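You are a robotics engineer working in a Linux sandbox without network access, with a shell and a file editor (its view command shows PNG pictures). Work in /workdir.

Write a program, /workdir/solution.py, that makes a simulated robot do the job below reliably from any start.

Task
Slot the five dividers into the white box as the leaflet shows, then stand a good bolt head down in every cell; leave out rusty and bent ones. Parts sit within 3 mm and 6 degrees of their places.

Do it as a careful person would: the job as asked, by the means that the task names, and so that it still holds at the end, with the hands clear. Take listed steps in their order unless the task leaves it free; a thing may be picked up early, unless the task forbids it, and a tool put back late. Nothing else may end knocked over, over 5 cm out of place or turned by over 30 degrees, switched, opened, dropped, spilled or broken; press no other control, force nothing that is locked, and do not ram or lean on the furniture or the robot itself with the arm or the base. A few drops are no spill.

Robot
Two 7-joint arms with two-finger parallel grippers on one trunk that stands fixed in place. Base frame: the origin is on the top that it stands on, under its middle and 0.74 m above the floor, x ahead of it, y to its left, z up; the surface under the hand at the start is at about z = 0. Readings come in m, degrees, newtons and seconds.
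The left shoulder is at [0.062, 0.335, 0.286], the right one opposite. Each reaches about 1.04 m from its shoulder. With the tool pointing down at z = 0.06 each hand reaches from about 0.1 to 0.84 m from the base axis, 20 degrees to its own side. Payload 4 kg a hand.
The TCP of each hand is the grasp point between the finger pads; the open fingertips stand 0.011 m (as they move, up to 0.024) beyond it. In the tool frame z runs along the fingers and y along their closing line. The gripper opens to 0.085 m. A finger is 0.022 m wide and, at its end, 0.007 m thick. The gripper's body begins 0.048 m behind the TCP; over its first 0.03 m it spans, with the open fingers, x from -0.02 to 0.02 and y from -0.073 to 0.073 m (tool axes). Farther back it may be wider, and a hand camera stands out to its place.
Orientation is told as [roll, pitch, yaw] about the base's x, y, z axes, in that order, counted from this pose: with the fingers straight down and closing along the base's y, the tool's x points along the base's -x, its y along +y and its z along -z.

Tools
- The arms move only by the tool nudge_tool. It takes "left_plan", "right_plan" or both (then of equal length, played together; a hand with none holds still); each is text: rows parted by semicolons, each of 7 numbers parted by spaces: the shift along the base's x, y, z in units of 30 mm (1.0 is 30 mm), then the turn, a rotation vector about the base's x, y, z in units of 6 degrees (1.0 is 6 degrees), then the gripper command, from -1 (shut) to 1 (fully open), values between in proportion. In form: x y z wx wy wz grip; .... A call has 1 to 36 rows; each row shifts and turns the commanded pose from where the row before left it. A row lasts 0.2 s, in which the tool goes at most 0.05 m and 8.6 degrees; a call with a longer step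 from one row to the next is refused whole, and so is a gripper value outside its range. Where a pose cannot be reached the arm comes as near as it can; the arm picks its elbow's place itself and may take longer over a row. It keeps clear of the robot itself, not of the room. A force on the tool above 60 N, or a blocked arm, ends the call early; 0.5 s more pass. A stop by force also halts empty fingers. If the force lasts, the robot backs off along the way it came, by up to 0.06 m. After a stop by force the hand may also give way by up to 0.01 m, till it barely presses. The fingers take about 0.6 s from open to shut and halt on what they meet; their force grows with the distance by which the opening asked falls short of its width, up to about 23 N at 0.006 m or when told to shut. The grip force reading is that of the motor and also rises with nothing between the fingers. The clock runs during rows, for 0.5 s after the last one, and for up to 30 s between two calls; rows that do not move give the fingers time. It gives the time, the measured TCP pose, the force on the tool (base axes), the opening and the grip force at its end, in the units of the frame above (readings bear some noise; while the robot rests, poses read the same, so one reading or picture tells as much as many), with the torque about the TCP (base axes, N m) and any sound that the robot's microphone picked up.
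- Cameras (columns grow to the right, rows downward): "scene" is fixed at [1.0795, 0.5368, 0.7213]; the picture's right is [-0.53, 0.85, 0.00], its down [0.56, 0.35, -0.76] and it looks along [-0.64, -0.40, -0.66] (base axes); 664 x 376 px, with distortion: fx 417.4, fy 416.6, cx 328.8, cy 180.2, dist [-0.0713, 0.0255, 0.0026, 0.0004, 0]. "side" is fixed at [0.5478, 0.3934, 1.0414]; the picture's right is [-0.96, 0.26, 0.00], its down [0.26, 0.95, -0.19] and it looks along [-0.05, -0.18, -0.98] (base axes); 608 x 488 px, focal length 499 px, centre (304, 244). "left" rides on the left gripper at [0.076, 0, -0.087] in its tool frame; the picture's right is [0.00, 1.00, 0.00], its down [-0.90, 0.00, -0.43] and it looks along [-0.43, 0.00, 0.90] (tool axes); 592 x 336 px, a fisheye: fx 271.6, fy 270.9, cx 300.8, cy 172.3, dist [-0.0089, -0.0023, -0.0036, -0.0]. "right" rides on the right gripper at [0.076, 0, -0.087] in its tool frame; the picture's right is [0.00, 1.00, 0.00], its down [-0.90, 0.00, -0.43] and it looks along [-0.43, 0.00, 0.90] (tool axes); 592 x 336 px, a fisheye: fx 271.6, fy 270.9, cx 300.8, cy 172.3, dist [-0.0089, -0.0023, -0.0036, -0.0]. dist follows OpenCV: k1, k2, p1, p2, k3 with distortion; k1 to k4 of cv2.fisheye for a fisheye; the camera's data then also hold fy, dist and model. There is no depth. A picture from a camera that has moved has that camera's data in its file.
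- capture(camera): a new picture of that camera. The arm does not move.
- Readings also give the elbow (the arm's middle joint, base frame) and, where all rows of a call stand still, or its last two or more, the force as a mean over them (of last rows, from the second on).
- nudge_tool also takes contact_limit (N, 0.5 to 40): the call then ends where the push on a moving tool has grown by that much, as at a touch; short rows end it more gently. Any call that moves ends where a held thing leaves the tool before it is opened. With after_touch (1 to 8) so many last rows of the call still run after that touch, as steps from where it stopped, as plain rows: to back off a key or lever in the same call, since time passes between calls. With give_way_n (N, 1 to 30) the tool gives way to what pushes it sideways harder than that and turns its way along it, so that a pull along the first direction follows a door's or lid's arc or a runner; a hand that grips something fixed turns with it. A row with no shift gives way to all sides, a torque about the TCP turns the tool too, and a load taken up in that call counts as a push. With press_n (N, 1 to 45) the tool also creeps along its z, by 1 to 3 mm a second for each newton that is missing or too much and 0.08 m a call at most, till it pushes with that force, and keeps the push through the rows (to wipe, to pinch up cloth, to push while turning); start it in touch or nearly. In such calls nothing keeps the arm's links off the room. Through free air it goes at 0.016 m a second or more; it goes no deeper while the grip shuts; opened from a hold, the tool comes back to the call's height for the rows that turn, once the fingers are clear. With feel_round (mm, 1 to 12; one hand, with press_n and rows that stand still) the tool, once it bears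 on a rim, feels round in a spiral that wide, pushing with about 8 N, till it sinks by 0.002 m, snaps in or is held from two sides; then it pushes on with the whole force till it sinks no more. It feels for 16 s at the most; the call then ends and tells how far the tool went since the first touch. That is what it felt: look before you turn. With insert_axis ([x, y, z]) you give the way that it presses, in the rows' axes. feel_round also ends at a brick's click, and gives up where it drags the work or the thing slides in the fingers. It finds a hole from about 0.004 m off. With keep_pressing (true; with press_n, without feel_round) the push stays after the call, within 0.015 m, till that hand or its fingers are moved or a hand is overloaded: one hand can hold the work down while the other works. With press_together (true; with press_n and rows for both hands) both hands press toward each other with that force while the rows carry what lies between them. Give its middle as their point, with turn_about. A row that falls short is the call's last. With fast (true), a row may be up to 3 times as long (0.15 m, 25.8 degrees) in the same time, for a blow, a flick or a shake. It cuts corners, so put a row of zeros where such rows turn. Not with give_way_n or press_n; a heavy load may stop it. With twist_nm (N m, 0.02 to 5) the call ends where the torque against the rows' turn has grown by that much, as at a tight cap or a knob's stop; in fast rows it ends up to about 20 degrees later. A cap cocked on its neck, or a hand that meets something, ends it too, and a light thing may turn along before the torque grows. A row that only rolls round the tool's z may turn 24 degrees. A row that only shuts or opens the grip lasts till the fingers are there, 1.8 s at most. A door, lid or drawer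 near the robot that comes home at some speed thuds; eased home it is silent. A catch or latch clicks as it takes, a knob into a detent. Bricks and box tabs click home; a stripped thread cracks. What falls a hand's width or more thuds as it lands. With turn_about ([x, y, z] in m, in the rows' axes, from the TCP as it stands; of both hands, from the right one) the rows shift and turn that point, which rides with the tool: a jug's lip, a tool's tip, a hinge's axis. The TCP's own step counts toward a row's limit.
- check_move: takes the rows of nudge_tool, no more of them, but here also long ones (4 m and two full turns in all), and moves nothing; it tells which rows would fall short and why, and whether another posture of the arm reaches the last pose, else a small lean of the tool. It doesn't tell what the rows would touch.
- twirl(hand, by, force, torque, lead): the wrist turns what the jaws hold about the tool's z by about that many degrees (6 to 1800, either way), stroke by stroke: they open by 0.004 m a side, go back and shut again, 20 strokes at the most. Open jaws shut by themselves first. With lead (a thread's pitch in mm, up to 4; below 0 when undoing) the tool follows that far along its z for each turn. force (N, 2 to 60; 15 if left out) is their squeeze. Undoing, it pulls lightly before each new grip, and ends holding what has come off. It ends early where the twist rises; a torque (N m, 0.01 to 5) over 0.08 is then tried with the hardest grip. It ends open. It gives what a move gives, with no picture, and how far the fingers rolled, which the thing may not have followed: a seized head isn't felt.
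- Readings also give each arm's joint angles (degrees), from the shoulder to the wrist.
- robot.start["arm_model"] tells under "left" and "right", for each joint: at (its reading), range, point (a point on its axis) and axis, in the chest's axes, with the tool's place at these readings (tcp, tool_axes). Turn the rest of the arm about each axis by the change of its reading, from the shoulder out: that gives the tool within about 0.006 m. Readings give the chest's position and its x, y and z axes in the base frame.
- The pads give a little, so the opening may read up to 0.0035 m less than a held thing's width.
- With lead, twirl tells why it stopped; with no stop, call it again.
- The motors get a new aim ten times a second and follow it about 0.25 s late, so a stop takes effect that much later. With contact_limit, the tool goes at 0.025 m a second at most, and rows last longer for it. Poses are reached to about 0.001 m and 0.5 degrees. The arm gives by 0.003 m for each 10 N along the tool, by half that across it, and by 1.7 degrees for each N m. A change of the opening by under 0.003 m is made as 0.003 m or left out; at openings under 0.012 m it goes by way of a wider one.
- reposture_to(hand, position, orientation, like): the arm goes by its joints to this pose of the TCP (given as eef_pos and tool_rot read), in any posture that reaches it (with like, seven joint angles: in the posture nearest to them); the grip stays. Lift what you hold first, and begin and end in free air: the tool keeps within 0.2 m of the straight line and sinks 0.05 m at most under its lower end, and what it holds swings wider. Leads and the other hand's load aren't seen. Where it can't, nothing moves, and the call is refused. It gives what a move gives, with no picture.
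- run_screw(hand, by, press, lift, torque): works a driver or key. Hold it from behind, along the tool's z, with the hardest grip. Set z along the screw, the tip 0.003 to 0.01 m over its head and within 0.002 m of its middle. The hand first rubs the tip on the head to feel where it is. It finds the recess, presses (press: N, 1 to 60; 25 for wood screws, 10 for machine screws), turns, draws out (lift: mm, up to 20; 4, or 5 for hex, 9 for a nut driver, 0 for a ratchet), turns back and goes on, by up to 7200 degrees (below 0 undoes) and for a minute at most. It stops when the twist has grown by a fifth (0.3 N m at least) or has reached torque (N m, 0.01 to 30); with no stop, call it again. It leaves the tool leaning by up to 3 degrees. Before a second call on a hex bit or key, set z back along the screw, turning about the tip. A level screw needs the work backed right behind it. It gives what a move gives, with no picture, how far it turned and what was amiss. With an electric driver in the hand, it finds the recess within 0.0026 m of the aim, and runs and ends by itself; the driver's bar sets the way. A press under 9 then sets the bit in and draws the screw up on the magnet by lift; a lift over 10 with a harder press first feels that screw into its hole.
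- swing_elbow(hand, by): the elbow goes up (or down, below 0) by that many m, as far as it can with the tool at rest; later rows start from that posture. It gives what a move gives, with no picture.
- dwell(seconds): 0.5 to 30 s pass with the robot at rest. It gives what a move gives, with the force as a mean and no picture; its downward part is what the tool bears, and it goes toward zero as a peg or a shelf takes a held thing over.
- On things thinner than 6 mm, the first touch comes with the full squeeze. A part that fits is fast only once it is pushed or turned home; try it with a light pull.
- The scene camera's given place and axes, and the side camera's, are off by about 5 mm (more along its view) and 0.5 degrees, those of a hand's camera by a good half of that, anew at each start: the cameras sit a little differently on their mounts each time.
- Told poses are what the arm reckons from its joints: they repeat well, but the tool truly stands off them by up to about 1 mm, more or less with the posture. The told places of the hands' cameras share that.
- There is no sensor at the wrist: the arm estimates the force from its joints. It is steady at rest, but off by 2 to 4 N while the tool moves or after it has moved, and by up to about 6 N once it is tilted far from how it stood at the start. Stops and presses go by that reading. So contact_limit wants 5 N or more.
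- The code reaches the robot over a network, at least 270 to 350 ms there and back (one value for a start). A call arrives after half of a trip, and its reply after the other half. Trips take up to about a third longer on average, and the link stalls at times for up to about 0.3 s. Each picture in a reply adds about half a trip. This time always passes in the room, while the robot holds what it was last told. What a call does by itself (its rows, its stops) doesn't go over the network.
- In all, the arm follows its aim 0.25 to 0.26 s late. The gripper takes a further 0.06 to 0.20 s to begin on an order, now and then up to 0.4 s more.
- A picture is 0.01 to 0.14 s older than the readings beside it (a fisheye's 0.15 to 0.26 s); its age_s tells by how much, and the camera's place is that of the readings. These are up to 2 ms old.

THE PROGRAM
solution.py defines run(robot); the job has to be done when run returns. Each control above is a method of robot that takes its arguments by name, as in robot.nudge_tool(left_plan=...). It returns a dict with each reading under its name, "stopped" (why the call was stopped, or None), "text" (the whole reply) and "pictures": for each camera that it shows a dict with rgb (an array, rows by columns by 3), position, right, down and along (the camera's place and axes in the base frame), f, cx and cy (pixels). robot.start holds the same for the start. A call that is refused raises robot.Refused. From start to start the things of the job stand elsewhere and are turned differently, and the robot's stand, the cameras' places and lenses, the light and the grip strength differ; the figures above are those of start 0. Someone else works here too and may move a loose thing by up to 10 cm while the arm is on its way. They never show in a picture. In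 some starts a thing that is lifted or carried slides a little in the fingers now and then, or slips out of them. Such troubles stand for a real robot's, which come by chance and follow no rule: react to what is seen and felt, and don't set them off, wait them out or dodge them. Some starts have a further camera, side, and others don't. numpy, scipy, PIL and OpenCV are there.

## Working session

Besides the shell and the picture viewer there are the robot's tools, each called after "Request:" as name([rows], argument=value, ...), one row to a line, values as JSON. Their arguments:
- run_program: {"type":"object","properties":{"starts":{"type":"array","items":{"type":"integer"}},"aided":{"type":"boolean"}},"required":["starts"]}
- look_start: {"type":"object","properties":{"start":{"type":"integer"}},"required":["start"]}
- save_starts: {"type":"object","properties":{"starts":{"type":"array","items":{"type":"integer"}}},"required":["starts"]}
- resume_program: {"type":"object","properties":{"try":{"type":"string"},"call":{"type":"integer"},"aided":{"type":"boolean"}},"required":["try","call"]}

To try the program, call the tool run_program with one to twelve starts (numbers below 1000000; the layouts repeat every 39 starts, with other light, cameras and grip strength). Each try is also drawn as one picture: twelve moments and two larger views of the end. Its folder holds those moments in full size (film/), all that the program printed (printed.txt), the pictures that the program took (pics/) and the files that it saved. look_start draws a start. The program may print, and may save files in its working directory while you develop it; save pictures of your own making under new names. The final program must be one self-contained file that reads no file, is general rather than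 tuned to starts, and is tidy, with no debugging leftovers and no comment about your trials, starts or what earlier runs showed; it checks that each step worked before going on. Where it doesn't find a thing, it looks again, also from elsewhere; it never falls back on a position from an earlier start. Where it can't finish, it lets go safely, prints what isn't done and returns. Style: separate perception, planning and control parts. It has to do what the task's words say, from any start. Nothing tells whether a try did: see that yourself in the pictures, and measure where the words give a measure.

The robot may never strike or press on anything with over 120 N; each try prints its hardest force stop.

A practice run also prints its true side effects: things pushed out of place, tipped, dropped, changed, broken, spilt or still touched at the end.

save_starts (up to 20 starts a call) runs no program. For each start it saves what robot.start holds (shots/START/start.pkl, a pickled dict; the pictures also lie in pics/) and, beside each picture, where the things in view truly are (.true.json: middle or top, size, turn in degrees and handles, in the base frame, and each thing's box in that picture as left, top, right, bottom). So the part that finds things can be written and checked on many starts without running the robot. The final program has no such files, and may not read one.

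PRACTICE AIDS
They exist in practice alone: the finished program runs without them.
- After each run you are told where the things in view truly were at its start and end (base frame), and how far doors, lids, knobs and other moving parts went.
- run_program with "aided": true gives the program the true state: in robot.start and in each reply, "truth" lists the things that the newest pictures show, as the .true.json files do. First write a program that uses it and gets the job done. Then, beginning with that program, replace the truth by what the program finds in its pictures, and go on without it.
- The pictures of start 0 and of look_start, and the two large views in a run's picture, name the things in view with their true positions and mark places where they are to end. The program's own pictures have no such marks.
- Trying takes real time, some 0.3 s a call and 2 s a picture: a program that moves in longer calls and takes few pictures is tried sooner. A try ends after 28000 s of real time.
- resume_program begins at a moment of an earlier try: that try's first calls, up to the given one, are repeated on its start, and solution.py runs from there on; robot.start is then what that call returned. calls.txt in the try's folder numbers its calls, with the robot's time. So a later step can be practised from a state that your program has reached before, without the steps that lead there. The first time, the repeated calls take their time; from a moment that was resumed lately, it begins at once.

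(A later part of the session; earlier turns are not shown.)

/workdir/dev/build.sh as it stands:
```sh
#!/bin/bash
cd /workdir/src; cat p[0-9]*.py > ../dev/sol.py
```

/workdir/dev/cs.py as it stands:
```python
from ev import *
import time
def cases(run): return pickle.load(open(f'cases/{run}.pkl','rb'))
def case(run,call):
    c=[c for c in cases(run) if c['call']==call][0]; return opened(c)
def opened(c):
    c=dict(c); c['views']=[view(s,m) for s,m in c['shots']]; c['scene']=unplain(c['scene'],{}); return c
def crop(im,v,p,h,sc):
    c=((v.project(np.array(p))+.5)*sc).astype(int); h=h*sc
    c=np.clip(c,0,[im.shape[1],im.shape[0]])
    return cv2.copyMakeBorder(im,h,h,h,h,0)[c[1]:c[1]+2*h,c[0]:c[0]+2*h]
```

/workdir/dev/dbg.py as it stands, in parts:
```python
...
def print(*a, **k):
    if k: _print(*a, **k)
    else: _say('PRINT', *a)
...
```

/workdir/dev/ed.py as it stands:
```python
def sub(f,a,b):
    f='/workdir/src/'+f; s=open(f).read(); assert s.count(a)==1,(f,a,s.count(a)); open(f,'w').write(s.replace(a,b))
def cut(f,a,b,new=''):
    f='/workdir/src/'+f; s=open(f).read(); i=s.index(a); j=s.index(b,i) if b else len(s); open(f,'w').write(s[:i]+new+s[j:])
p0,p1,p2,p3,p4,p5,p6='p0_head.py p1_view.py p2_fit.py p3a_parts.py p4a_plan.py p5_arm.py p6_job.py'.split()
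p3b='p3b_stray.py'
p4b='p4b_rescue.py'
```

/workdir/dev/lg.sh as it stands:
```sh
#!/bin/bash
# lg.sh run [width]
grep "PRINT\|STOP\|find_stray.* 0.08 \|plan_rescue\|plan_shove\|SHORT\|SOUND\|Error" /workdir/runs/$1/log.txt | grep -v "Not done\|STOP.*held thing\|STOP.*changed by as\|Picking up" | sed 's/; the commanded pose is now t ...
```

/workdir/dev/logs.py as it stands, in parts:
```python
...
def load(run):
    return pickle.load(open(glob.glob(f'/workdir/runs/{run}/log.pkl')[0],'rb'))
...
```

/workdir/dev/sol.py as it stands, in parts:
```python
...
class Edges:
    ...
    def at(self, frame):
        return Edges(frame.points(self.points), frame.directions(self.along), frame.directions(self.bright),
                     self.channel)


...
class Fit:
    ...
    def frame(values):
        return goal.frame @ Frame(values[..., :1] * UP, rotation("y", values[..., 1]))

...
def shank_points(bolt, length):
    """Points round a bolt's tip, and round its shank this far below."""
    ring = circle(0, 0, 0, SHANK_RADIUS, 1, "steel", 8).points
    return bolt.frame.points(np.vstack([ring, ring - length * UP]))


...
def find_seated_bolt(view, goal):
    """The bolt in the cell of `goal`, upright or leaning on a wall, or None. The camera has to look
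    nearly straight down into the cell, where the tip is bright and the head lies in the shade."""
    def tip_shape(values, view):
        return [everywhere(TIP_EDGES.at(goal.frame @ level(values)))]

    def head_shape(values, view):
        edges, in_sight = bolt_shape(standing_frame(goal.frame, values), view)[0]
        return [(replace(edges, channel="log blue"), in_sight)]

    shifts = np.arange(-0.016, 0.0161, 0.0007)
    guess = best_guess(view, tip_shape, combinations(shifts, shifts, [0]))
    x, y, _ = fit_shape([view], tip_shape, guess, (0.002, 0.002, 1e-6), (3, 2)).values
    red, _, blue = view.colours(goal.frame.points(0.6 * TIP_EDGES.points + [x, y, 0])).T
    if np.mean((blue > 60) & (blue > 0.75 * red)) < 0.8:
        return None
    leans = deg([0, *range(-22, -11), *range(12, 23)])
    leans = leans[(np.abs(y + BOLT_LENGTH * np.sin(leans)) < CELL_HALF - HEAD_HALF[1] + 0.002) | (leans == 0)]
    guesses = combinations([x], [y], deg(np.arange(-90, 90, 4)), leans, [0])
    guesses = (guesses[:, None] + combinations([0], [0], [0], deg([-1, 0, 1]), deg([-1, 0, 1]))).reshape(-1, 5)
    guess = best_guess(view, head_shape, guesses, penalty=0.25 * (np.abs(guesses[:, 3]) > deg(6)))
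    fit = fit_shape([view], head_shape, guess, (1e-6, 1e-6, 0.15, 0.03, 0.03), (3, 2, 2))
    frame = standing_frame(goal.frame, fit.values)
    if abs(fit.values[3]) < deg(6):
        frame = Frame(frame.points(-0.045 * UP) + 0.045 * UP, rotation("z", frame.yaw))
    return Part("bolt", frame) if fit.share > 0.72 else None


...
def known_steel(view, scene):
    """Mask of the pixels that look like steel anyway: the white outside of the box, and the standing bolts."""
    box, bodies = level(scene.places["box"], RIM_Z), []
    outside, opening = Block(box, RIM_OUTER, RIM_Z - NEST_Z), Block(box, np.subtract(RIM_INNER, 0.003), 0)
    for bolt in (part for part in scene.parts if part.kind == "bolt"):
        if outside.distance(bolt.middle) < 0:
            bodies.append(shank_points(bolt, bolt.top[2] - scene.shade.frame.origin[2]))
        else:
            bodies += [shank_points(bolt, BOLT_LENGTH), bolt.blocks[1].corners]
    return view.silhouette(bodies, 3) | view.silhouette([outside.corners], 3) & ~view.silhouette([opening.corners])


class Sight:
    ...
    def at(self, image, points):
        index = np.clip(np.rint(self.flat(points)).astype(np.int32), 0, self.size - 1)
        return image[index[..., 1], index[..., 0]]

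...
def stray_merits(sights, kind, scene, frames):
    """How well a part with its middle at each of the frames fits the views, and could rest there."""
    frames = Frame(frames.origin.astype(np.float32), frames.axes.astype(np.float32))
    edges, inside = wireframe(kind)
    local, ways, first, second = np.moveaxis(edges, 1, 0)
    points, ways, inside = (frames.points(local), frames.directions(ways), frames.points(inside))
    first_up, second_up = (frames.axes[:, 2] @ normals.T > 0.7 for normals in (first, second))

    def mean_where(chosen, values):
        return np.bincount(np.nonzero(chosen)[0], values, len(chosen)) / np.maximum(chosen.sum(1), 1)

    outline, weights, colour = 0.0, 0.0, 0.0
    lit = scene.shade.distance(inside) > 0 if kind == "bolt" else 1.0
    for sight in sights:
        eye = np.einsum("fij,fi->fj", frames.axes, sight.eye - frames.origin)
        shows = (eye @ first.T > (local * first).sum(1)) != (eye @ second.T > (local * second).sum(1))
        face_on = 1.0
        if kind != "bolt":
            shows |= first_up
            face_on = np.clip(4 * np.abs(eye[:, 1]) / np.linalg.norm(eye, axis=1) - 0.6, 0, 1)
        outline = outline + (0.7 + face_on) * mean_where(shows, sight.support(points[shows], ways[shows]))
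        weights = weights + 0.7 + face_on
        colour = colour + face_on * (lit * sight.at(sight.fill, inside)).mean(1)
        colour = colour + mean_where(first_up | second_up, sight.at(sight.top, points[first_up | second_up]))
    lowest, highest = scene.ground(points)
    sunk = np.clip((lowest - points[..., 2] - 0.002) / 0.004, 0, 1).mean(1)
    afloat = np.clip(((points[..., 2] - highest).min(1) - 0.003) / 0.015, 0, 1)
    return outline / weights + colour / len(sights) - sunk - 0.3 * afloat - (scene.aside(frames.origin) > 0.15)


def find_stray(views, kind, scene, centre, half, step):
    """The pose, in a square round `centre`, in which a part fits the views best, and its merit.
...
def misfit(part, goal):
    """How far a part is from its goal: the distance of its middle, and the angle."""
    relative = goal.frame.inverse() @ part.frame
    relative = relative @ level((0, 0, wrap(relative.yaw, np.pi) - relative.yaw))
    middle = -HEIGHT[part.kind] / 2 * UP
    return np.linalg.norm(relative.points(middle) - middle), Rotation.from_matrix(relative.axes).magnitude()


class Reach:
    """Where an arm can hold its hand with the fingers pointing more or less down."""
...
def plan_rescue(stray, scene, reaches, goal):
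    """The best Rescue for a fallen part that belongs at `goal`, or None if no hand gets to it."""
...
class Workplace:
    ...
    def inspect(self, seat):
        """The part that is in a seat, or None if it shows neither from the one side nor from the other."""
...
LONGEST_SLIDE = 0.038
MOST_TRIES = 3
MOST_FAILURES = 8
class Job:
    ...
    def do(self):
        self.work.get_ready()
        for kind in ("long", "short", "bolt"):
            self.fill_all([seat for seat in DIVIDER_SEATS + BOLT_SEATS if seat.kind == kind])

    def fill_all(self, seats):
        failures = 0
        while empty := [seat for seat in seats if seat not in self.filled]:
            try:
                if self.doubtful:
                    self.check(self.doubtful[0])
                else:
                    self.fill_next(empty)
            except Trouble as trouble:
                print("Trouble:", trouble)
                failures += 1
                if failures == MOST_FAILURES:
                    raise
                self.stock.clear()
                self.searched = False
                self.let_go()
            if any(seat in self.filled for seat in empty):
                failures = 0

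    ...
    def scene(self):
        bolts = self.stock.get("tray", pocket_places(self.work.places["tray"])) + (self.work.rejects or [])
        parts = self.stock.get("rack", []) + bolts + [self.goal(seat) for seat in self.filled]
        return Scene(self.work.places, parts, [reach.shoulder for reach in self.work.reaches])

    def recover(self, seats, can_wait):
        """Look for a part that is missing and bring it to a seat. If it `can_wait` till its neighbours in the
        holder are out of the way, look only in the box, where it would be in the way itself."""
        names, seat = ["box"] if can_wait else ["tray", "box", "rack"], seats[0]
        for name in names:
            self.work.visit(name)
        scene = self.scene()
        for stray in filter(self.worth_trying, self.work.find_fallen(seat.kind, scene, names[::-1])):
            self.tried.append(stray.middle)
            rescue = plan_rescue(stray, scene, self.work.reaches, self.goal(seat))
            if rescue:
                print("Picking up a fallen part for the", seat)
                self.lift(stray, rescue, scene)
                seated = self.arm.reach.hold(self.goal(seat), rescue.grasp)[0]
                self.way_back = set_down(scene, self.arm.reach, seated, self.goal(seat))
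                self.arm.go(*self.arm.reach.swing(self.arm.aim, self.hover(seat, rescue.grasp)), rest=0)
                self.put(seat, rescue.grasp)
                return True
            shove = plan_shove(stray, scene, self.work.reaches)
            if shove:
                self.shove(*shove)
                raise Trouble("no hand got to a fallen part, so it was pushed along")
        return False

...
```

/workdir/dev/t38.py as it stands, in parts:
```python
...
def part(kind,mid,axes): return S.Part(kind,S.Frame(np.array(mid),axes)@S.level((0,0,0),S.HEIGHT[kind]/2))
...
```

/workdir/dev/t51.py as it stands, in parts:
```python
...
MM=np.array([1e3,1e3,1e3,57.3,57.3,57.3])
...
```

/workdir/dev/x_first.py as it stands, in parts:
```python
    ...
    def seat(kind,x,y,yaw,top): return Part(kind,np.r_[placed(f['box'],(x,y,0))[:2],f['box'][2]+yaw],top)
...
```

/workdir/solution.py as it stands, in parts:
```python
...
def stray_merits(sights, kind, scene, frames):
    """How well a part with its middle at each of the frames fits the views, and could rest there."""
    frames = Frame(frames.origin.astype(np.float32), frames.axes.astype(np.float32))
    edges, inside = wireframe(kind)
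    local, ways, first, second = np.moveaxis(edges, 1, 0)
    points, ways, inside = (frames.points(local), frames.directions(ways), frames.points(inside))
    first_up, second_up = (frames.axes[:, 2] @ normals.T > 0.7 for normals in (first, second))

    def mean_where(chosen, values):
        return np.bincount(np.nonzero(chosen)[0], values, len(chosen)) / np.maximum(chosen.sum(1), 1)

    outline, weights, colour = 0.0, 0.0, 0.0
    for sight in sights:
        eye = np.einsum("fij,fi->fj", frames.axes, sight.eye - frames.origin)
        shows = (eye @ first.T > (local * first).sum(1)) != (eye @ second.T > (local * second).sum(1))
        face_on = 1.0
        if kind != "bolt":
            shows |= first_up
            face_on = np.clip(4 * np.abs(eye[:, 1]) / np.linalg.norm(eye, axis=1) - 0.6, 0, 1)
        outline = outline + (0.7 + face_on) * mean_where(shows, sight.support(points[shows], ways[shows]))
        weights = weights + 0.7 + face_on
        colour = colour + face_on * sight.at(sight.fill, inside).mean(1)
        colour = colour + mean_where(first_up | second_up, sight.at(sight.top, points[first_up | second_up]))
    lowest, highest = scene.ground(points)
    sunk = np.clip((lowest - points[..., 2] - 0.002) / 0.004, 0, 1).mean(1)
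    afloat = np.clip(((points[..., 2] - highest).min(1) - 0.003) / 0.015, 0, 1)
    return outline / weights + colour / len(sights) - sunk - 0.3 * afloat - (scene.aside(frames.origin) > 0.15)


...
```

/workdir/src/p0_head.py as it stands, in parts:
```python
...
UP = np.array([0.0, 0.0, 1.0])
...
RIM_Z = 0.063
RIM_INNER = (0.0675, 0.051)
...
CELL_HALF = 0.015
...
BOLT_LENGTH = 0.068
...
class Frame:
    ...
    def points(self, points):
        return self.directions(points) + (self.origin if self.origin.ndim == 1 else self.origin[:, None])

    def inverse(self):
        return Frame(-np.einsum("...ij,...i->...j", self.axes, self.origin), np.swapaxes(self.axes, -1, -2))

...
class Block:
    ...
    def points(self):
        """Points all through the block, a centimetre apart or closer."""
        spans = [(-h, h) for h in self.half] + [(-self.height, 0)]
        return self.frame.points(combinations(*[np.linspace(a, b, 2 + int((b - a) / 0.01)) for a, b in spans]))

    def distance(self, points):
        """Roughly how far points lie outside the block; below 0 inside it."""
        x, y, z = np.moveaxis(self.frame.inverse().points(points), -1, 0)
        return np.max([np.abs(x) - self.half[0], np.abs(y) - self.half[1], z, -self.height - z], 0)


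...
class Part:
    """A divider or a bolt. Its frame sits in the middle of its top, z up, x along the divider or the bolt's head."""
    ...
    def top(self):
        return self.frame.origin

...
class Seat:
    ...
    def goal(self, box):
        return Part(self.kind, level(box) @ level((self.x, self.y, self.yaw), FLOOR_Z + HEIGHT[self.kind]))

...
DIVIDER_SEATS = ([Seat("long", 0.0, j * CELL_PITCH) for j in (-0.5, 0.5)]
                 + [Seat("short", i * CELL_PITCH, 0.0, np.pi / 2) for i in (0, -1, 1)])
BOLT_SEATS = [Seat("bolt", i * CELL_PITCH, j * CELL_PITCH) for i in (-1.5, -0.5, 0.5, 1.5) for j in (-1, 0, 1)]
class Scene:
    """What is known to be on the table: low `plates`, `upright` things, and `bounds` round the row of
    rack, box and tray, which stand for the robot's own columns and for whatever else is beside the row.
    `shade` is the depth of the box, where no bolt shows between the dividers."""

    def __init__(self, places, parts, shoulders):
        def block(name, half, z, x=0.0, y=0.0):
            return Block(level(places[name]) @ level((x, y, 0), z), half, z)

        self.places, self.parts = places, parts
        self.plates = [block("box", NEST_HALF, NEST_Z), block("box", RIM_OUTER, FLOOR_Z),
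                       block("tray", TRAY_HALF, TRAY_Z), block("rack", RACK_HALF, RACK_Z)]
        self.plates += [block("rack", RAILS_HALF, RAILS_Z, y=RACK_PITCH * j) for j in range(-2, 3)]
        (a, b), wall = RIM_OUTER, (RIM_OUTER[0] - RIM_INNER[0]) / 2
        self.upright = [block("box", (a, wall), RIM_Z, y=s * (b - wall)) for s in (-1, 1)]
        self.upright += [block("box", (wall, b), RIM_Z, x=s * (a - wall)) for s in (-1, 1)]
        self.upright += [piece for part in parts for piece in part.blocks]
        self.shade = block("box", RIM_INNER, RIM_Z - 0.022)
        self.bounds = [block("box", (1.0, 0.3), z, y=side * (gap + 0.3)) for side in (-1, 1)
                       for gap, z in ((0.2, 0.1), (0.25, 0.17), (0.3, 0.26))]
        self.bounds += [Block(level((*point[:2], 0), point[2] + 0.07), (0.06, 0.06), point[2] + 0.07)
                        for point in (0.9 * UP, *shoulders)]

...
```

View /workdir/view/a.png

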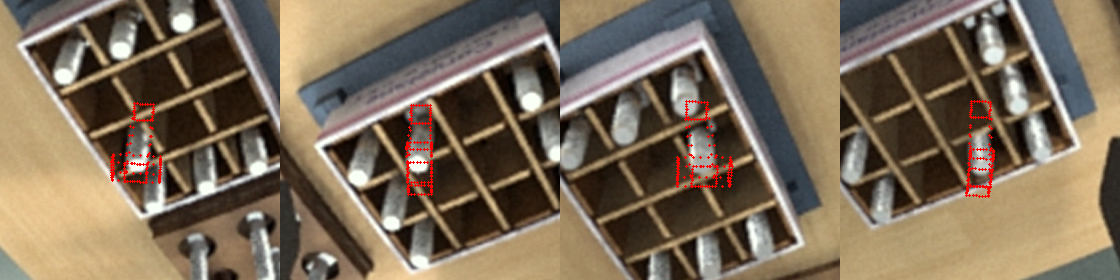

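```bash
cd /workdir/dev; python3 - <<'E'
from ed import *
sub(p0,'''        self.shade = block("box", RIM_INNER, RIM_Z - 0.022)
''','')
sub(p0,'''
    `shade` is the depth of the box, where no bolt shows between the dividers."""''','"""')
sub(p3b,'''    lit = scene.shade.distance(inside) > 0 if kind == "bolt" else 1.0
''','')
sub(p3b,'face_on * (lit * sight.at(sight.fill, inside)).mean(1)','face_on * sight.at(sight.fill, inside).mean(1)')
sub(p3b,'shank_points(bolt, bolt.top[2] - scene.shade.frame.origin[2])','shank_points(bolt, 0.6 * BOLT_LENGTH)')
sub(p3b,'''the white outside of the box, and the standing bolts."""''','''the white outside of the box, and the standing bolts,
    of which only the upper part shows between the dividers."""''')
sub(p3,'''    return Part("bolt", frame) if fit.share > 0.72 else None
''','''    foot = goal.frame.inverse().points(frame.points(-BOLT_LENGTH * UP))
    return Part("bolt", frame) if fit.share > 0.72 and np.abs(foot[:2]).max() < CELL_HALF - 0.004 else None
''')
sub(p6,'''            self.fill_all([seat for seat in DIVIDER_SEATS + BOLT_SEATS if seat.kind == kind])

    def fill_all(self, seats):
        failures = 0
        while empty := [seat for seat in seats if seat not in self.filled]:
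''','''            seats = [seat for seat in DIVIDER_SEATS + BOLT_SEATS if seat.kind == kind]
            if not self.fill_all(seats):
                self.doubtful += seats
                self.fill_all(seats)

    def fill_all(self, seats):
        """Gives whether all went smoothly; if not, a part may have been knocked since it was looked at."""
        failures, smooth = 0, True
        while (empty := [seat for seat in seats if seat not in self.filled]) or self.doubtful:
''')
sub(p6,'''                failures += 1
''','''                failures, smooth = failures + 1, False
''')
sub(p6,'''                failures = 0

    def worth_trying(self, part):
        return sum(np.linalg.norm(part.middle - middle) < 0.01 for middle in self.tried) < MOST_TRIES
''','''                failures = 0
        return smooth

    def tries(self, part):
        return sum(np.linalg.norm(part.middle - middle) < 0.01 for middle in self.tried)

    def worth_trying(self, part):
        return self.tries(part) < MOST_TRIES
''')
sub(p6,'''            self.tried.append(stray.middle)
''','''            self.tried.append(stray.middle)
            for near in seats if self.tries(stray) == 1 else []:
                if misfit(stray, self.goal(near))[0] < CELL_HALF and self.work.inspect(near):
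                    self.doubtful.append(near)
                    return True
''')
sub(p6,'MOST_TRIES = 3','MOST_TRIES = 4')
E
./build.sh; cat t51.py | head -40; cat > t55.py <<'E'
from cs import *
import sys
np.set_printoptions(precision=0,suppress=True)
R=[S.Reach(np.array([0.0626,s*0.3347,0.2857])) for s in(1,-1)]
for a in sys.argv[1:]:
    run,call=a.split('/'); c=case(run,int(call))
    p,m=S.find_stray(c['views'],c['kind'],c['scene'],c['centre'],c['half'],0.001 if c['half']>0.1 else 0.0007)
    t=time.time(); goal=[s for s in S.BOLT_SEATS+S.DIVIDER_SEATS if s.kind==c['kind']][0].goal(c['scene'].places['box'])
    r=S.plan_rescue(p,c['scene'],R,goal)
    print(a,round(m,2),p.middle*1e3,round(time.time()-t,1),r and (r.pick*MM,bool(r.grasp),r.meeting and np.array(r.meeting)*MM))
E
python3 t55.py 013_start26/{127,270,350}
```

```text
from cs import *
import glob
MM=np.array([1e3,1e3,1e3,57.3,57.3,57.3])
reaches=[S.Reach(np.array([0.062,s*0.335,0.286])) for s in (1,-1)]
def plan(p,sc,tag):
    seat=[s for s in S.DIVIDER_SEATS+S.BOLT_SEATS if s.kind==p.kind][0]; t=time.time()
    r=S.plan_rescue(p,sc,reaches,seat.goal(sc.places['box'])); t1=time.time()-t
    if r:
        d=S.set_down(sc,r.reach,r.pick,p)
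        print(tag,p.kind,(p.middle*1e3).round(),'%.1fs'%t1,'L' if r.reach is reaches[0] else 'R',(r.pick*MM).round(),r.width,'direct' if r.grasp and not r.meeting else 'handover' if r.meeting else 'LIFT','down',(d[:3]*1e3).round(),flush=True)
    else:
        s=S.plan_shove(p,sc,reaches); print(tag,p.kind,(p.middle*1e3).round(),'NO PLAN %.1fs'%t1,'shove',s and [(s[1]*MM).round(),(s[2][:3]*1e3).round()],'%.1fs'%(time.time()-t-t1),flush=True)
if __name__=='__main__':
  for run,call in [(22,90),(22,187),(23,115),(25,88),(26,41),(27,111),(27,177),(29,120),(29,191),(24,763),(24,502),(28,412),(28,445)]:
    c=case(f'011_start{run}',call); p,m=S.find_stray(c['views'],c['kind'],c['scene'],c['centre'],c['half'],0.001)
    plan(p,c['scene'],f'{run}/{call}')
013_start26/127 0.97 [561. 206.  70.] 3.0 (array([ 560.,  205.,   86.,    4.,    5., -358.]), False, None)
013_start26/270 0.92 [561. 206.  68.] 0.4 (array([ 547.,  205.,   82.,    4.,   -2., -359.]), True, array([[ 379.,  189.,  172.,    0.,  -40.,  -90.],
       [ 379.,  142.,  203.,  -38.,  -13., -196.]]))
013_start26/350 1.0 [560. 206.  69.] 0.7 (array([ 553.,  207.,   84.,   -3.,  -17., -360.]), True, array([[ 379.,  183.,  180.,   -5.,  -44.,  -83.],
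       [ 381.,  140.,  200.,  -44.,   -7., -187.]]))
```

```bash
cd /workdir/dev; (cat sol.py dbg.py inj.py; echo "_P = {'long': 0.08, 'short': 0.08, 'bolt': 0.25}; _WINDOW = (1.5, 3.2); MOST_FAILURES = 5") > ../solution.py; python3 -m pyflakes sol.py 2>/dev/null
```

```text
(no output)
```

Request:
run_program(starts=[30,31,32,33,34,35], aided=true)

```text
start 30: the program ran to its end; ended at 589 s after 331 calls; force stops 0; side effects: none; picture: runs/014_start30/film.png
truly, at the start (base frame, m): short divider middle [0.591, -0.122, 0.036], turned 101.0 degrees; short divider middle [0.555, -0.128, 0.036], turned 101.0 degrees; short divider middle [0.52, -0.135, 0.036], turned 101.0 degrees; long divider middle [0.484, -0.141, 0.036], turned 101.0 degrees; long divider middle [0.449, -0.148, 0.036], turned 101.0 degrees; bright long bolt middle [0.57, 0.228, 0.046], turned 79.0 degrees; bright long bolt middle [0.57, 0.32, 0.046], turned 72.0 degrees; bright long bolt middle [0.57, 0.366, 0.046], turned 80.0 degrees; bright long bolt middle [0.57, 0.412, 0.046], turned 102.0 degrees; bright long bolt middle [0.52, 0.228, 0.046], turned 77.0 degrees; bright long bolt middle [0.52, 0.274, 0.046], turned 100.0 degrees; bright long bolt middle [0.52, 0.32, 0.046], turned 79.0 degrees; bright long bolt middle [0.52, 0.412, 0.046], turned 91.0 degrees; bright long bolt middle [0.47, 0.228, 0.046], turned 109.0 degrees; bright long bolt middle [0.47, 0.274, 0.046], turned 65.0 degrees; bright long bolt middle [0.47, 0.366, 0.046], turned 71.0 degrees
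truly, at the end (base frame, m): short divider middle [0.519, 0.109, 0.038], turned -180.0 degrees; short divider middle [0.519, 0.075, 0.038], turned -180.0 degrees; short divider middle [0.519, 0.043, 0.038], turned 180.0 degrees; long divider middle [0.503, 0.076, 0.038], turned 90.0 degrees; long divider middle [0.536, 0.076, 0.038], turned 90.0 degrees; bright long bolt middle [0.486, 0.092, 0.048], turned 90.0 degrees; bright long bolt middle [0.486, 0.126, 0.048], turned 90.0 degrees; bright long bolt middle [0.519, 0.126, 0.048], turned 90.0 degrees; bright long bolt middle [0.552, 0.126, 0.048], turned 89.0 degrees; bright long bolt middle [0.486, 0.059, 0.048], turned 90.0 degrees; bright long bolt middle [0.519, 0.058, 0.048], turned 90.0 degrees; bright long bolt middle [0.552, 0.027, 0.048], turned 90.0 degrees; bright long bolt middle [0.552, 0.091, 0.048], turned 90.0 degrees; bright long bolt middle [0.487, 0.026, 0.048], turned 90.0 degrees; bright long bolt middle [0.52, 0.026, 0.048], turned 90.0 degrees; bright long bolt middle [0.519, 0.092, 0.048], turned 90.0 degrees

start 31: the program ran to its end; ended at 563 s after 296 calls; force stops 0; side effects: none; picture: runs/014_start31/film.png
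truly, at the start (base frame, m): short divider middle [0.755, 0.23, 0.036], turned 165.0 degrees; short divider middle [0.746, 0.195, 0.036], turned 165.0 degrees; short divider middle [0.736, 0.16, 0.036], turned 165.0 degrees; long divider middle [0.727, 0.125, 0.036], turned 165.0 degrees; long divider middle [0.717, 0.091, 0.036], turned 165.0 degrees; bright long bolt middle [0.372, 0.22, 0.046], turned 169.0 degrees; bright long bolt middle [0.28, 0.22, 0.046], turned 162.0 degrees; bright long bolt middle [0.234, 0.22, 0.046], turned 170.0 degrees; bright long bolt middle [0.188, 0.22, 0.046], turned -168.0 degrees; bright long bolt middle [0.372, 0.17, 0.046], turned 167.0 degrees; bright long bolt middle [0.326, 0.17, 0.046], turned -170.0 degrees; bright long bolt middle [0.28, 0.17, 0.046], turned 169.0 degrees; bright long bolt middle [0.188, 0.17, 0.046], turned -179.0 degrees; bright long bolt middle [0.372, 0.12, 0.046], turned -161.0 degrees; bright long bolt middle [0.326, 0.12, 0.046], turned 155.0 degrees; bright long bolt middle [0.234, 0.12, 0.046], turned 161.0 degrees
truly, at the end (base frame, m): short divider middle [0.558, 0.169, 0.038], turned 90.0 degrees; short divider middle [0.525, 0.169, 0.038], turned 90.0 degrees; short divider middle [0.492, 0.17, 0.038], turned 90.0 degrees; long divider middle [0.525, 0.186, 0.038], turned 180.0 degrees; long divider middle [0.525, 0.153, 0.038], turned 180.0 degrees; bright long bolt middle [0.574, 0.203, 0.048], turned 180.0 degrees; bright long bolt middle [0.574, 0.17, 0.048], turned 179.0 degrees; bright long bolt middle [0.476, 0.17, 0.048], turned -180.0 degrees; bright long bolt middle [0.509, 0.136, 0.048], turned 180.0 degrees; bright long bolt middle [0.509, 0.203, 0.048], turned 180.0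 degrees; bright long bolt middle [0.542, 0.17, 0.048], turned -180.0 degrees; bright long bolt middle [0.476, 0.203, 0.048], turned 179.0 degrees; bright long bolt middle [0.475, 0.137, 0.048], turned 179.0 degrees; bright long bolt middle [0.508, 0.17, 0.048], turned 179.0 degrees; bright long bolt middle [0.541, 0.137, 0.048], turned 179.0 degrees; bright long bolt middle [0.575, 0.137, 0.048], turned -180.0 degrees

start 32: the program ran to its end; ended at 1129 s after 466 calls; force stops 0; side effects: none; picture: runs/014_start32/film.png
truly, at the start (base frame, m): short divider middle [0.739, 0.251, 0.036], turned -179.0 degrees; short divider middle [0.739, 0.215, 0.036], turned -179.0 degrees; short divider middle [0.74, 0.179, 0.036], turned -179.0 degrees; long divider middle [0.741, 0.143, 0.036], turned -179.0 degrees; long divider middle [0.742, 0.107, 0.036], turned -179.0 degrees; bright long bolt middle [0.372, 0.22, 0.046], turned 169.0 degrees; bright long bolt middle [0.28, 0.22, 0.046], turned 162.0 degrees; bright long bolt middle [0.234, 0.22, 0.046], turned 170.0 degrees; bright long bolt middle [0.188, 0.22, 0.046], turned -168.0 degrees; bright long bolt middle [0.372, 0.17, 0.046], turned 167.0 degrees; bright long bolt middle [0.326, 0.17, 0.046], turned -170.0 degrees; bright long bolt middle [0.28, 0.17, 0.046], turned 169.0 degrees; bright long bolt middle [0.188, 0.17, 0.046], turned -179.0 degrees; bright long bolt middle [0.372, 0.12, 0.046], turned -161.0 degrees; bright long bolt middle [0.326, 0.12, 0.046], turned 155.0 degrees; bright long bolt middle [0.234, 0.12, 0.046], turned 161.0 degrees
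truly, at the end (base frame, m): short divider middle [0.558, 0.171, 0.038], turned 90.0 degrees; short divider middle [0.525, 0.171, 0.038], turned 90.0 degrees; short divider middle [0.492, 0.171, 0.038], turned 90.0 degrees; long divider middle [0.525, 0.187, 0.038], turned 180.0 degrees; long divider middle [0.525, 0.154, 0.038], turned 180.0 degrees; bright long bolt middle [0.575, 0.203, 0.048], turned 180.0 degrees; bright long bolt middle [0.575, 0.172, 0.048], turned 180.0 degrees; bright long bolt middle [0.235, 0.222, 0.046], turned 170.0 degrees; bright long bolt middle [0.542, 0.136, 0.048], turned -180.0 degrees; bright long bolt middle [0.416, 0.133, 0.006], turned -9.0 degrees; bright long bolt middle [0.574, 0.137, 0.048], turned 180.0 degrees; bright long bolt middle [0.542, 0.171, 0.048], turned 180.0 degrees; bright long bolt middle [0.188, 0.17, 0.046], turned -179.0 degrees; bright long bolt middle [0.476, 0.203, 0.048], turned 179.0 degrees; bright long bolt middle [0.509, 0.17, 0.048], turned 180.0 degrees; bright long bolt middle [0.509, 0.203, 0.048], turned 179.0 degrees

start 33: the program ran to its end; ended at 885 s after 428 calls; force stops 0; side effects: none; picture: runs/014_start33/film.png
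truly, at the start (base frame, m): short divider middle [0.72, 0.222, 0.036], turned -165.0 degrees; short divider middle [0.729, 0.187, 0.036], turned -165.0 degrees; short divider middle [0.739, 0.152, 0.036], turned -165.0 degrees; long divider middle [0.748, 0.117, 0.036], turned -165.0 degrees; long divider middle [0.757, 0.083, 0.036], turned -165.0 degrees; bright long bolt middle [0.372, 0.22, 0.046], turned 169.0 degrees; bright long bolt middle [0.28, 0.22, 0.046], turned 162.0 degrees; bright long bolt middle [0.234, 0.22, 0.046], turned 170.0 degrees; bright long bolt middle [0.188, 0.22, 0.046], turned -168.0 degrees; bright long bolt middle [0.372, 0.17, 0.046], turned 167.0 degrees; bright long bolt middle [0.326, 0.17, 0.046], turned -170.0 degrees; bright long bolt middle [0.28, 0.17, 0.046], turned 169.0 degrees; bright long bolt middle [0.188, 0.17, 0.046], turned -179.0 degrees; bright long bolt middle [0.372, 0.12, 0.046], turned -161.0 degrees; bright long bolt middle [0.326, 0.12, 0.046], turned 155.0 degrees; bright long bolt middle [0.234, 0.12, 0.046], turned 161.0 degrees
truly, at the end (base frame, m): short divider middle [0.559, 0.17, 0.038], turned 90.0 degrees; short divider middle [0.525, 0.17, 0.038], turned 90.0 degrees; short divider middle [0.493, 0.171, 0.038], turned 90.0 degrees; long divider middle [0.526, 0.187, 0.038], turned 180.0 degrees; long divider middle [0.525, 0.154, 0.038], turned 180.0 degrees; bright long bolt middle [0.575, 0.203, 0.048], turned -180.0 degrees; bright long bolt middle [0.575, 0.17, 0.048], turned 179.0 degrees; bright long bolt middle [0.476, 0.169, 0.048], turned 179.0 degrees; bright long bolt middle [0.477, 0.137, 0.048], turned 0.0 degrees; bright long bolt middle [0.51, 0.204, 0.048], turned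 -180.0 degrees; bright long bolt middle [0.543, 0.171, 0.048], turned 180.0 degrees; bright long bolt middle [0.476, 0.204, 0.048], turned -180.0 degrees; bright long bolt middle [0.51, 0.136, 0.048], turned 180.0 degrees; bright long bolt middle [0.509, 0.17, 0.048], turned 179.0 degrees; bright long bolt middle [0.542, 0.137, 0.048], turned -180.0 degrees; bright long bolt middle [0.575, 0.137, 0.048], turned -180.0 degrees

start 34: the program ran to its end; ended at 1001 s after 466 calls; force stops 4, the hardest at 190 N; side effects: none; picture: runs/014_start34/film.png
truly, at the start (base frame, m): short divider middle [0.753, 0.218, 0.036], turned -178.0 degrees; short divider middle [0.754, 0.182, 0.036], turned -178.0 degrees; short divider middle [0.756, 0.146, 0.036], turned -178.0 degrees; long divider middle [0.757, 0.11, 0.036], turned -178.0 degrees; long divider middle [0.759, 0.074, 0.036], turned -178.0 degrees; bright long bolt middle [0.372, 0.22, 0.046], turned 169.0 degrees; bright long bolt middle [0.28, 0.22, 0.046], turned 162.0 degrees; bright long bolt middle [0.234, 0.22, 0.046], turned 170.0 degrees; bright long bolt middle [0.188, 0.22, 0.046], turned -168.0 degrees; bright long bolt middle [0.372, 0.17, 0.046], turned 167.0 degrees; bright long bolt middle [0.326, 0.17, 0.046], turned -170.0 degrees; bright long bolt middle [0.28, 0.17, 0.046], turned 169.0 degrees; bright long bolt middle [0.188, 0.17, 0.046], turned -179.0 degrees; bright long bolt middle [0.372, 0.12, 0.046], turned -161.0 degrees; bright long bolt middle [0.326, 0.12, 0.046], turned 155.0 degrees; bright long bolt middle [0.234, 0.12, 0.046], turned 161.0 degrees
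truly, at the end (base frame, m): short divider middle [0.559, 0.182, 0.038], turned 82.0 degrees; short divider middle [0.526, 0.186, 0.038], turned 83.0 degrees; short divider middle [0.494, 0.19, 0.038], turned 82.0 degrees; long divider middle [0.529, 0.202, 0.038], turned 172.0 degrees; long divider middle [0.524, 0.169, 0.038], turned 172.0 degrees; bright long bolt middle [0.579, 0.213, 0.048], turned 171.0 degrees; bright long bolt middle [0.297, 0.24, 0.03], turned 152.0 degrees; bright long bolt middle [0.233, 0.217, 0.046], turned 170.0 degrees; bright long bolt middle [0.538, 0.15, 0.048], turned 172.0 degrees; bright long bolt middle [0.548, 0.218, 0.048], turned 172.0 degrees; bright long bolt middle [0.576, 0.18, 0.048], turned 172.0 degrees; bright long bolt middle [0.57, 0.147, 0.048], turned 173.0 degrees; bright long bolt middle [0.188, 0.17, 0.046], turned -179.0 degrees; bright long bolt middle [0.543, 0.185, 0.048], turned 172.0 degrees; bright long bolt middle [0.481, 0.225, 0.048], turned 173.0 degrees; bright long bolt middle [0.513, 0.22, 0.048], turned 172.0 degrees

start 35: the program ran to its end; ended at 764 s after 383 calls; force stops 0; side effects: none; picture: runs/014_start35/film.png
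truly, at the start (base frame, m): short divider middle [0.73, 0.237, 0.036], turned -164.0 degrees; short divider middle [0.739, 0.203, 0.036], turned -164.0 degrees; short divider middle [0.749, 0.168, 0.036], turned -164.0 degrees; long divider middle [0.759, 0.133, 0.036], turned -164.0 degrees; long divider middle [0.768, 0.098, 0.036], turned -164.0 degrees; bright long bolt middle [0.372, 0.22, 0.046], turned 169.0 degrees; bright long bolt middle [0.28, 0.22, 0.046], turned 162.0 degrees; bright long bolt middle [0.234, 0.22, 0.046], turned 170.0 degrees; bright long bolt middle [0.188, 0.22, 0.046], turned -168.0 degrees; bright long bolt middle [0.372, 0.17, 0.046], turned 167.0 degrees; bright long bolt middle [0.326, 0.17, 0.046], turned -170.0 degrees; bright long bolt middle [0.28, 0.17, 0.046], turned 169.0 degrees; bright long bolt middle [0.188, 0.17, 0.046], turned -179.0 degrees; bright long bolt middle [0.372, 0.12, 0.046], turned -161.0 degrees; bright long bolt middle [0.326, 0.12, 0.046], turned 155.0 degrees; bright long bolt middle [0.234, 0.12, 0.046], turned 161.0 degrees
truly, at the end (base frame, m): short divider middle [0.558, 0.17, 0.038], turned 90.0 degrees; short divider middle [0.525, 0.17, 0.038], turned 90.0 degrees; short divider middle [0.492, 0.17, 0.038], turned 90.0 degrees; long divider middle [0.525, 0.153, 0.038], turned 180.0 degrees; long divider middle [0.525, 0.186, 0.038], turned 180.0 degrees; bright long bolt middle [0.574, 0.203, 0.048], turned 179.0 degrees; bright long bolt middle [0.576, 0.171, 0.048], turned 178.0 degrees; bright long bolt middle [0.475, 0.137, 0.048], turned 180.0 degrees; bright long bolt middle [0.509, 0.137, 0.048], turned -180.0 degrees; bright long bolt middle [0.509, 0.204, 0.048], turned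 180.0 degrees; bright long bolt middle [0.575, 0.138, 0.048], turned 179.0 degrees; bright long bolt middle [0.476, 0.204, 0.048], turned 179.0 degrees; bright long bolt middle [0.476, 0.17, 0.048], turned 180.0 degrees; bright long bolt middle [0.509, 0.17, 0.048], turned -180.0 degrees; bright long bolt middle [0.542, 0.139, 0.048], turned 179.0 degrees; bright long bolt middle [0.542, 0.17, 0.048], turned 178.0 degrees
```

```bash
cd /workdir; sed -i 's/grep "PRINT/grep "INJECTED\\|PRINT/' dev/lg.sh; for s in 34 32; do echo == $s; dev/lg.sh 014_start$s 210; done
```

```text
== 34
[89] Trouble: stopped in row 5 (left hand): the held thing left the tool
[143] Trouble: stopped in row 4 (left hand): the held thing left the tool
[212] Trouble: stopped in row 4 (left hand): the held thing left the tool
[238] find_stray bolt 0.08 merit 0.93 [310. 235. 30.] tilt 92 TRUE bolt [0.31, 0.236, 0.03] yaw 113.0 tilt 90
[238] plan_rescue None
[238] plan_shove [[358, 241, 53, 0, 0, -111.0], [322, 256, 53, 0, 0, -111.0]]
[241] Trouble: no hand got to a fallen part, so it was pushed along
[435] The bolt at (+16, -33) mm caught on its way in.
[441] The bolt at (+16, -33) mm caught on its way in.
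[448] The bolt at (+16, -33) mm caught on its way in.
[449] Trouble: the bolt at (+16, -33) mm does not go in
[455] STOP stopped in row 12 (right hand): the force on the tool passed its limit [0.5012, -0.0871, 0.2483] [-0.7, 0.2, -1.9] 0.0237 t 965.2
[455] Trouble: stopped in row 12 (right hand): the force on the tool passed its limit at 75 N (the readings are from after the stop)
[458] STOP stopped in row 15 (right hand): the force on the tool passed its limit [0.5416, 0.0533, 0.2017] [-1.6, 0.8, 2.2] 0.0237 t 974.2
[458] Trouble: stopped in row 15 (right hand): the force on the tool passed its limit at 78 N (the readings are from after the stop)
[461] STOP stopped in row 15 (right hand): the force on the tool passed its limit [0.5414, 0.0567, 0.201] [-1.4, 0.7, -1.1] 0.0237 t 984.5
[461] Trouble: stopped in row 15 (right hand): the force on the tool passed its limit at 67 N (the readings are from after the stop)
[464] STOP stopped in row 13 (right hand): the force on the tool passed its limit [0.5067, -0.0229, 0.188] [-1.8, 1.1, 1.2] 0.0237 t 994.7
[464] Trouble: stopped in row 13 (right hand): the force on the tool passed its limit at 190 N (the readings are from after the stop)
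[464] Giving up: stopped in row 13 (right hand): the force on the tool passed its limit at 190 N (the readings are from after the stop)
== 32
[155] Trouble: stopped in row 4 (left hand): the held thing left the tool
[182] find_stray bolt 0.08 merit 0.92 [338. 151. 30.] tilt 90 TRUE bolt [0.339, 0.151, 0.03] yaw 112.0 tilt 90
[182] plan_rescue None
[182] plan_shove None
[325] Trouble: stopped in row 4 (right hand): the held thing left the tool
[354] find_stray bolt 0.08 merit 1.12 [339. 151. 30.] tilt 90 TRUE bolt [0.339, 0.151, 0.03] yaw 112.0 tilt 90
[354] plan_rescue left [ 341.09 150.45 49.38 4.73 -0.48 -337.9 ] 0.012 grasp [[378, 186, 182, -0, 45, -270.0], [378, 140, 200, 33, 33, -40.0]]
[368] Trouble: stopped in row 7 (right hand): the held thing left the tool
[397] find_stray bolt 0.08 merit 1.02 [425. 153. 9.] tilt 98 TRUE bolt [0.425, 0.153, 0.009] yaw -9.0 tilt 96
[397] plan_rescue None
[397] plan_shove [[428, 203, 39, 0, 0, -364.0], [425, 164, 39, 0, 0, -364.0]]
[401] Trouble: no hand got to a fallen part, so it was pushed along
[427] find_stray bolt 0.08 merit 1.09 [416. 127. 9.] tilt 97 TRUE bolt [0.416, 0.127, 0.008] yaw -13.0 tilt 95
[427] plan_rescue None
[427] plan_shove [[421, 179, 29, 0, 0, -10.0], [414, 141, 29, 0, 0, -10.0]]
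[432] Trouble: no hand got to a fallen part, so it was pushed along
[461] find_stray bolt 0.08 merit 1.09 [411. 98. 7.] tilt 96 TRUE bolt [0.411, 0.099, 0.006] yaw -10.0 tilt 90
[461] plan_rescue None
[461] plan_shove [[409, 46, 25, 0, 0, -100.0], [416, 84, 25, 0, 0, -100.0]]
[464] Trouble: no hand got to a fallen part, so it was pushed along
[464] Giving up: no hand got to a fallen part, so it was pushed along
```

```bash
cd /workdir; for s in 30 31 33 35; do echo == $s; dev/lg.sh 014_start$s 170; done; awk '/^\[42[0-9]\]/{p=1} p' runs/014_start34/log.txt | grep -v "Not done" | cut -c1-190 | head -50; cd dev; python3 - <<'E'
from ev import *
L=load('014_start34'); np.set_printoptions(precision=3)
for i in range(448,467):
    n,k,r=L[i]
    if n!='capture': print(i,n,len(k.get('right_plan','').split(';')),list(k)[0][:5],r.get('right_eef_pos'),r.get('right_tool_rot'),r.get('right_grip_width'),r.get('right_elbow'),r.get('right_joint angles'))
print(L[455][2]['left_eef_pos'],L[455][2]['text'][-500:])
E
```

```text
== 30
[283] Trouble: stopped in row 4 (left hand): the held thing left the tool
[331] All fives and twelve bolts are in place.
== 31
[296] All fives and twelve bolts are in place.
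== 33
[249] Trouble: stopped in row 6 (right hand): the held thing left the tool
[365] find_stray bolt 0.08 merit 1.1 [198. 301. 7.] tilt 95 TRUE bolt [0.198, 0.301, 0.006] yaw 61.0 tilt 90
[365] plan_rescue right [ 200.36 297.27 26.74 -7.95 -4.9 -207.54] 0.012 grasp [[379, 153, 181, -0, -50, -270.0], [379, 202, 198, 31, 42, -228.0]]
[389] The bolt at (-50, -33) mm sits badly; setting it again.
[428] All fives and twelve bolts are in place.
== 35
[24] Trouble: stopped in row 5 (left hand): the held thing left the tool
[79] find_stray long 0.08 merit 0.45 [688. 117. 18.] tilt 90 TRUE long [0.688, 0.117, 0.018] yaw -170.0 tilt 90
[79] plan_rescue right [ 680.95 116.39 32.35 0.25 24.88 -170.71] 0.048 grasp [[659, 157, 181, 45, 14, -14.0], [634, 203, 197, -46, -7, -367.0]]
[383] All fives and twelve bolts are in place.
[422]   accept box True [0.525, 0.1691, -0.0023] [1. 1.] [68 70]
[422]   find_seated_bolt None
[424]   accept box True [0.5242, 0.1691, -0.0046] [0.99 1.  ] [89 85]
[424]   find_seated_bolt None
[424]   plan_transfer ====== right [0.541, 0.136, 0.082] pitch 0 [0.234, 0.22, 0.08]
[426]   find_pocketed_bolt [  0.21   0.55   0.     0.     0.   -11.14]
[429]   feel [-0.28 -0.38  0.7   0.    0.1   0.31] [-1.0, -1.0, 0.6] 0.0304
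[430]   pinch right 0.0117 [-1.2, -1.1, 0.8] [-0.28 -0.58  0.3   0.    0.    0.31]
[433]   accept box True [0.5249, 0.1693, -0.004] [0.92 0.93] [112 116]
[433]   find_twist 1.3
[435] STOP stopped in row 3 (right hand): the force on the tool changed by as muc [0.5422, 0.1369, 0.1586] [-0.5, 1.3, 0.8] 0.0117 t 924.9
[435]   feel [ -0.93  -0.63 -68.6   -0.1   -0.3    0.15] [-0.5, 1.3, 0.8] 0.0117
[435] PRINT The bolt at (+16, -33) mm from the box's middle caught on its way in.
[438]   accept box True [0.5245, 0.169, -0.0017] [0.98 0.92] [112 116]
[438]   find_twist 0.7
[441] STOP stopped in row 4 (right hand): the force on the tool changed by as muc [0.5407, 0.1368, 0.1584] [0.2, 1.3, -0.6] 0.0117 t 932.8
[441]   feel [  0.25  -0.8  -68.4    0.     0.2    0.01] [0.2, 1.3, -0.6] 0.0117
[441] PRINT The bolt at (+16, -33) mm from the box's middle caught on its way in.
[444]   accept box True [0.5249, 0.1691, -0.0022] [0.94 0.92] [112 116]
[444]   find_twist 2.2
[448] STOP stopped in row 3 (right hand): the force on the tool changed by as muc [0.5416, 0.1367, 0.1581] [0.3, 1.0, 1.2] 0.0117 t 942.0
[448]   feel [ -0.25  -0.65 -68.1   -0.1   -0.3   -0.02] [0.3, 1.0, 1.2] 0.0117
[448] PRINT The bolt at (+16, -33) mm from the box's middle caught on its way in.
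[449] PRINT Trouble: the bolt at (+16, -33) mm from the box's middle does not go in
[451] STOP stopped in row 12 (right hand): the force on the tool changed by as mu [0.2335, 0.2223, 0.0996] [-2.5, 0.3, -2.2] 0.0117 t 952.4
[451]   feel [  0.22  -1.98 -11.6    0.2    0.3   -0.09] [-2.5, 0.3, -2.2] 0.0117
[455] STOP stopped in row 12 (right hand): the force on the tool passed its limit [0.5012, -0.0871, 0.2483] [-0.7, 0.2, -1.9] 0.0237 t 965.2
[455] PRINT Trouble: stopped in row 12 (right hand): the force on the tool passed its limit at 75 N (the readings are from after the stop); the commanded pose is now the measured one
[458] STOP stopped in row 15 (right hand): the force on the tool passed its limit [0.5416, 0.0533, 0.2017] [-1.6, 0.8, 2.2] 0.0237 t 974.2
[458] PRINT Trouble: stopped in row 15 (right hand): the force on the tool passed its limit at 78 N (the readings are from after the stop); the commanded pose is now the measured one
[461] STOP stopped in row 15 (right hand): the force on the tool passed its limit [0.5414, 0.0567, 0.201] [-1.4, 0.7, -1.1] 0.0237 t 984.5
[461] PRINT Trouble: stopped in row 15 (right hand): the force on the tool passed its limit at 67 N (the readings are from after the stop); the commanded pose is now the measured one
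[464] STOP stopped in row 13 (right hand): the force on the tool passed its limit [0.5067, -0.0229, 0.188] [-1.8, 1.1, 1.2] 0.0237 t 994.7
[464] PRINT Trouble: stopped in row 13 (right hand): the force on the tool passed its limit at 190 N (the readings are from after the stop); the commanded pose is now the measured one
[464] PRINT Giving up: stopped in row 13 (right hand): the force on the tool passed its limit at 190 N (the readings are from after the stop); the commanded pose is now the measured one
448 nudge_tool 10 right [0.5416, 0.1367, 0.1581] [0.1, 0.3, -92.3] 0.0117 [0.342, -0.105, 0.503] [39.5, 59.1, -15.5, 38.7, 13.2, 83.0, 38.6]
449 nudge_tool 2 right [0.5411, 0.1365, 0.1792] [0.1, 0.3, -92.2] 0.0117 [0.339, -0.105, 0.507] [39.8, 58.5, -15.5, 36.1, 13.1, 86.2, 39.0]
450 nudge_tool 16 right [0.2332, 0.2202, 0.1879] [-0.1, -0.6, -100.9] 0.0117 [0.1862, -0.0719, 0.5942] [65.0, 43.2, -15.1, 66.1, 10.6, 72.6, -0.4]
451 nudge_tool 12 right [0.2335, 0.2223, 0.0996] [-0.2, -0.3, -100.9] 0.0117 [0.198, -0.0469, 0.565] [65.1, 48.6, -14.2, 72.9, 12.0, 60.2, -1.5]
452 nudge_tool 2 right [0.2338, 0.2222, 0.0996] [-0.2, -0.2, -100.9] 0.0237 [0.198, -0.0469, 0.565] [65.1, 48.6, -14.2, 72.9, 12.0, 60.2, -1.5]
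453 nudge_tool 4 right [0.234, 0.2217, 0.1999] [-0.2, -0.2, -100.9] 0.0237 [0.1858, -0.0748, 0.5961] [64.8, 42.7, -15.3, 64.9, 10.5, 73.9, -0.1]
454 nudge_tool 28 right [0.3825, -0.3952, 0.3802] [0.0, 0.0, 169.5] 0.0237 [0.075, -0.3328, 0.706] [10.0, 1.6, 22.6, 91.6, -0.6, 87.0, 2.1]
455 nudge_tool 17 right [0.5012, -0.0871, 0.2483] [0.0, 2.6, -122.9] 0.0237 [0.232, -0.2409, 0.659] [28.8, 27.4, 1.4, 81.5, -2.0, 68.9, 30.2]
456 nudge_tool 4 right [0.4989, -0.0932, 0.349] [0.5, 2.4, -123.3] 0.0237 [0.213, -0.2531, 0.6701] [28.6, 24.0, 1.3, 68.1, -1.3, 85.5, 29.4]
457 nudge_tool 13 right [0.3825, -0.397, 0.3806] [0.2, -0.2, 168.7] 0.0237 [0.076, -0.3342, 0.7062] [7.8, 1.8, 20.5, 91.3, -0.4, 87.3, 1.5]
458 nudge_tool 17 right [0.5416, 0.0533, 0.2017] [2.8, 4.2, -97.5] 0.0237 [0.3009, -0.1731, 0.5929] [34.2, 43.2, -7.9, 62.5, 4.9, 69.6, 41.2]
459 nudge_tool 4 right [0.535, 0.044, 0.3009] [2.7, 3.8, -97.8] 0.0237 [0.2839, -0.184, 0.611] [34.3, 39.5, -8.2, 51.2, 4.6, 84.9, 41.5]
460 nudge_tool 20 right [0.3813, -0.3969, 0.3792] [-0.3, -0.6, 168.9] 0.0237 [0.0771, -0.3349, 0.7059] [4.0, 2.0, 17.0, 91.3, -0.8, 87.4, 2.1]
461 nudge_tool 17 right [0.5414, 0.0567, 0.201] [3.0, 4.8, -97.0] 0.0237 [0.3051, -0.1778, 0.593] [32.9, 43.3, -10.9, 62.9, 7.0, 68.8, 40.2]
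462 nudge_tool 4 right [0.5357, 0.0471, 0.301] [3.0, 4.0, -97.2] 0.0237 [0.2871, -0.187, 0.61] [33.3, 39.8, -11.1, 50.9, 6.8, 84.8, 40.8]
463 nudge_tool 20 right [0.3826, -0.397, 0.3801] [-0.2, -0.9, 169.2] 0.0237 [0.08, -0.3349, 0.7061] [1.6, 2.5, 14.6, 90.6, -0.8, 87.9, 2.2]
464 nudge_tool 17 right [0.5067, -0.0229, 0.188] [-0.5, -1.1, -111.5] 0.0237 [0.2891, -0.206, 0.6159] [29.5, 38.4, -9.0, 74.4, 6.1, 68.9, 29.6]
465 nudge_tool 4 right [0.5083, -0.0225, 0.289] [-0.3, -1.3, -111.5] 0.0237 [0.2711, -0.2151, 0.631] [29.9, 34.9, -9.3, 61.6, 5.7, 85.1, 30.4]
466 nudge_tool 18 right [0.3823, -0.3958, 0.3799] [0.0, -0.2, 169.3] 0.0237 [0.075, -0.3348, 0.706] [0.8, 1.9, 13.2, 91.2, -0.4, 87.1, 1.6]
[0.3852, 0.3897, 0.3796] 237
right_finger_force: 0.1
right_joint angles: [28.8, 27.4, 1.4, 81.5, -2.0, 68.9, 30.2]
right_elbow: [0.232, -0.2409, 0.659]
right joints allow a turn about the tool's z of: [250.0, -190.0]
chest position: [-0.0, 0.0002, 0.2859]
chest axes: [[1.0, 0.0001, 0.0], [-0.0001, 1.0, 0.0], [0.0, 0.0, 1.0]]
stops so far: 1, the hardest at 75 N
stopped in row 12 (right hand): the force on the tool passed its limit at 75 N (the readings are from after the stop); the commanded pose is now the measured one
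```

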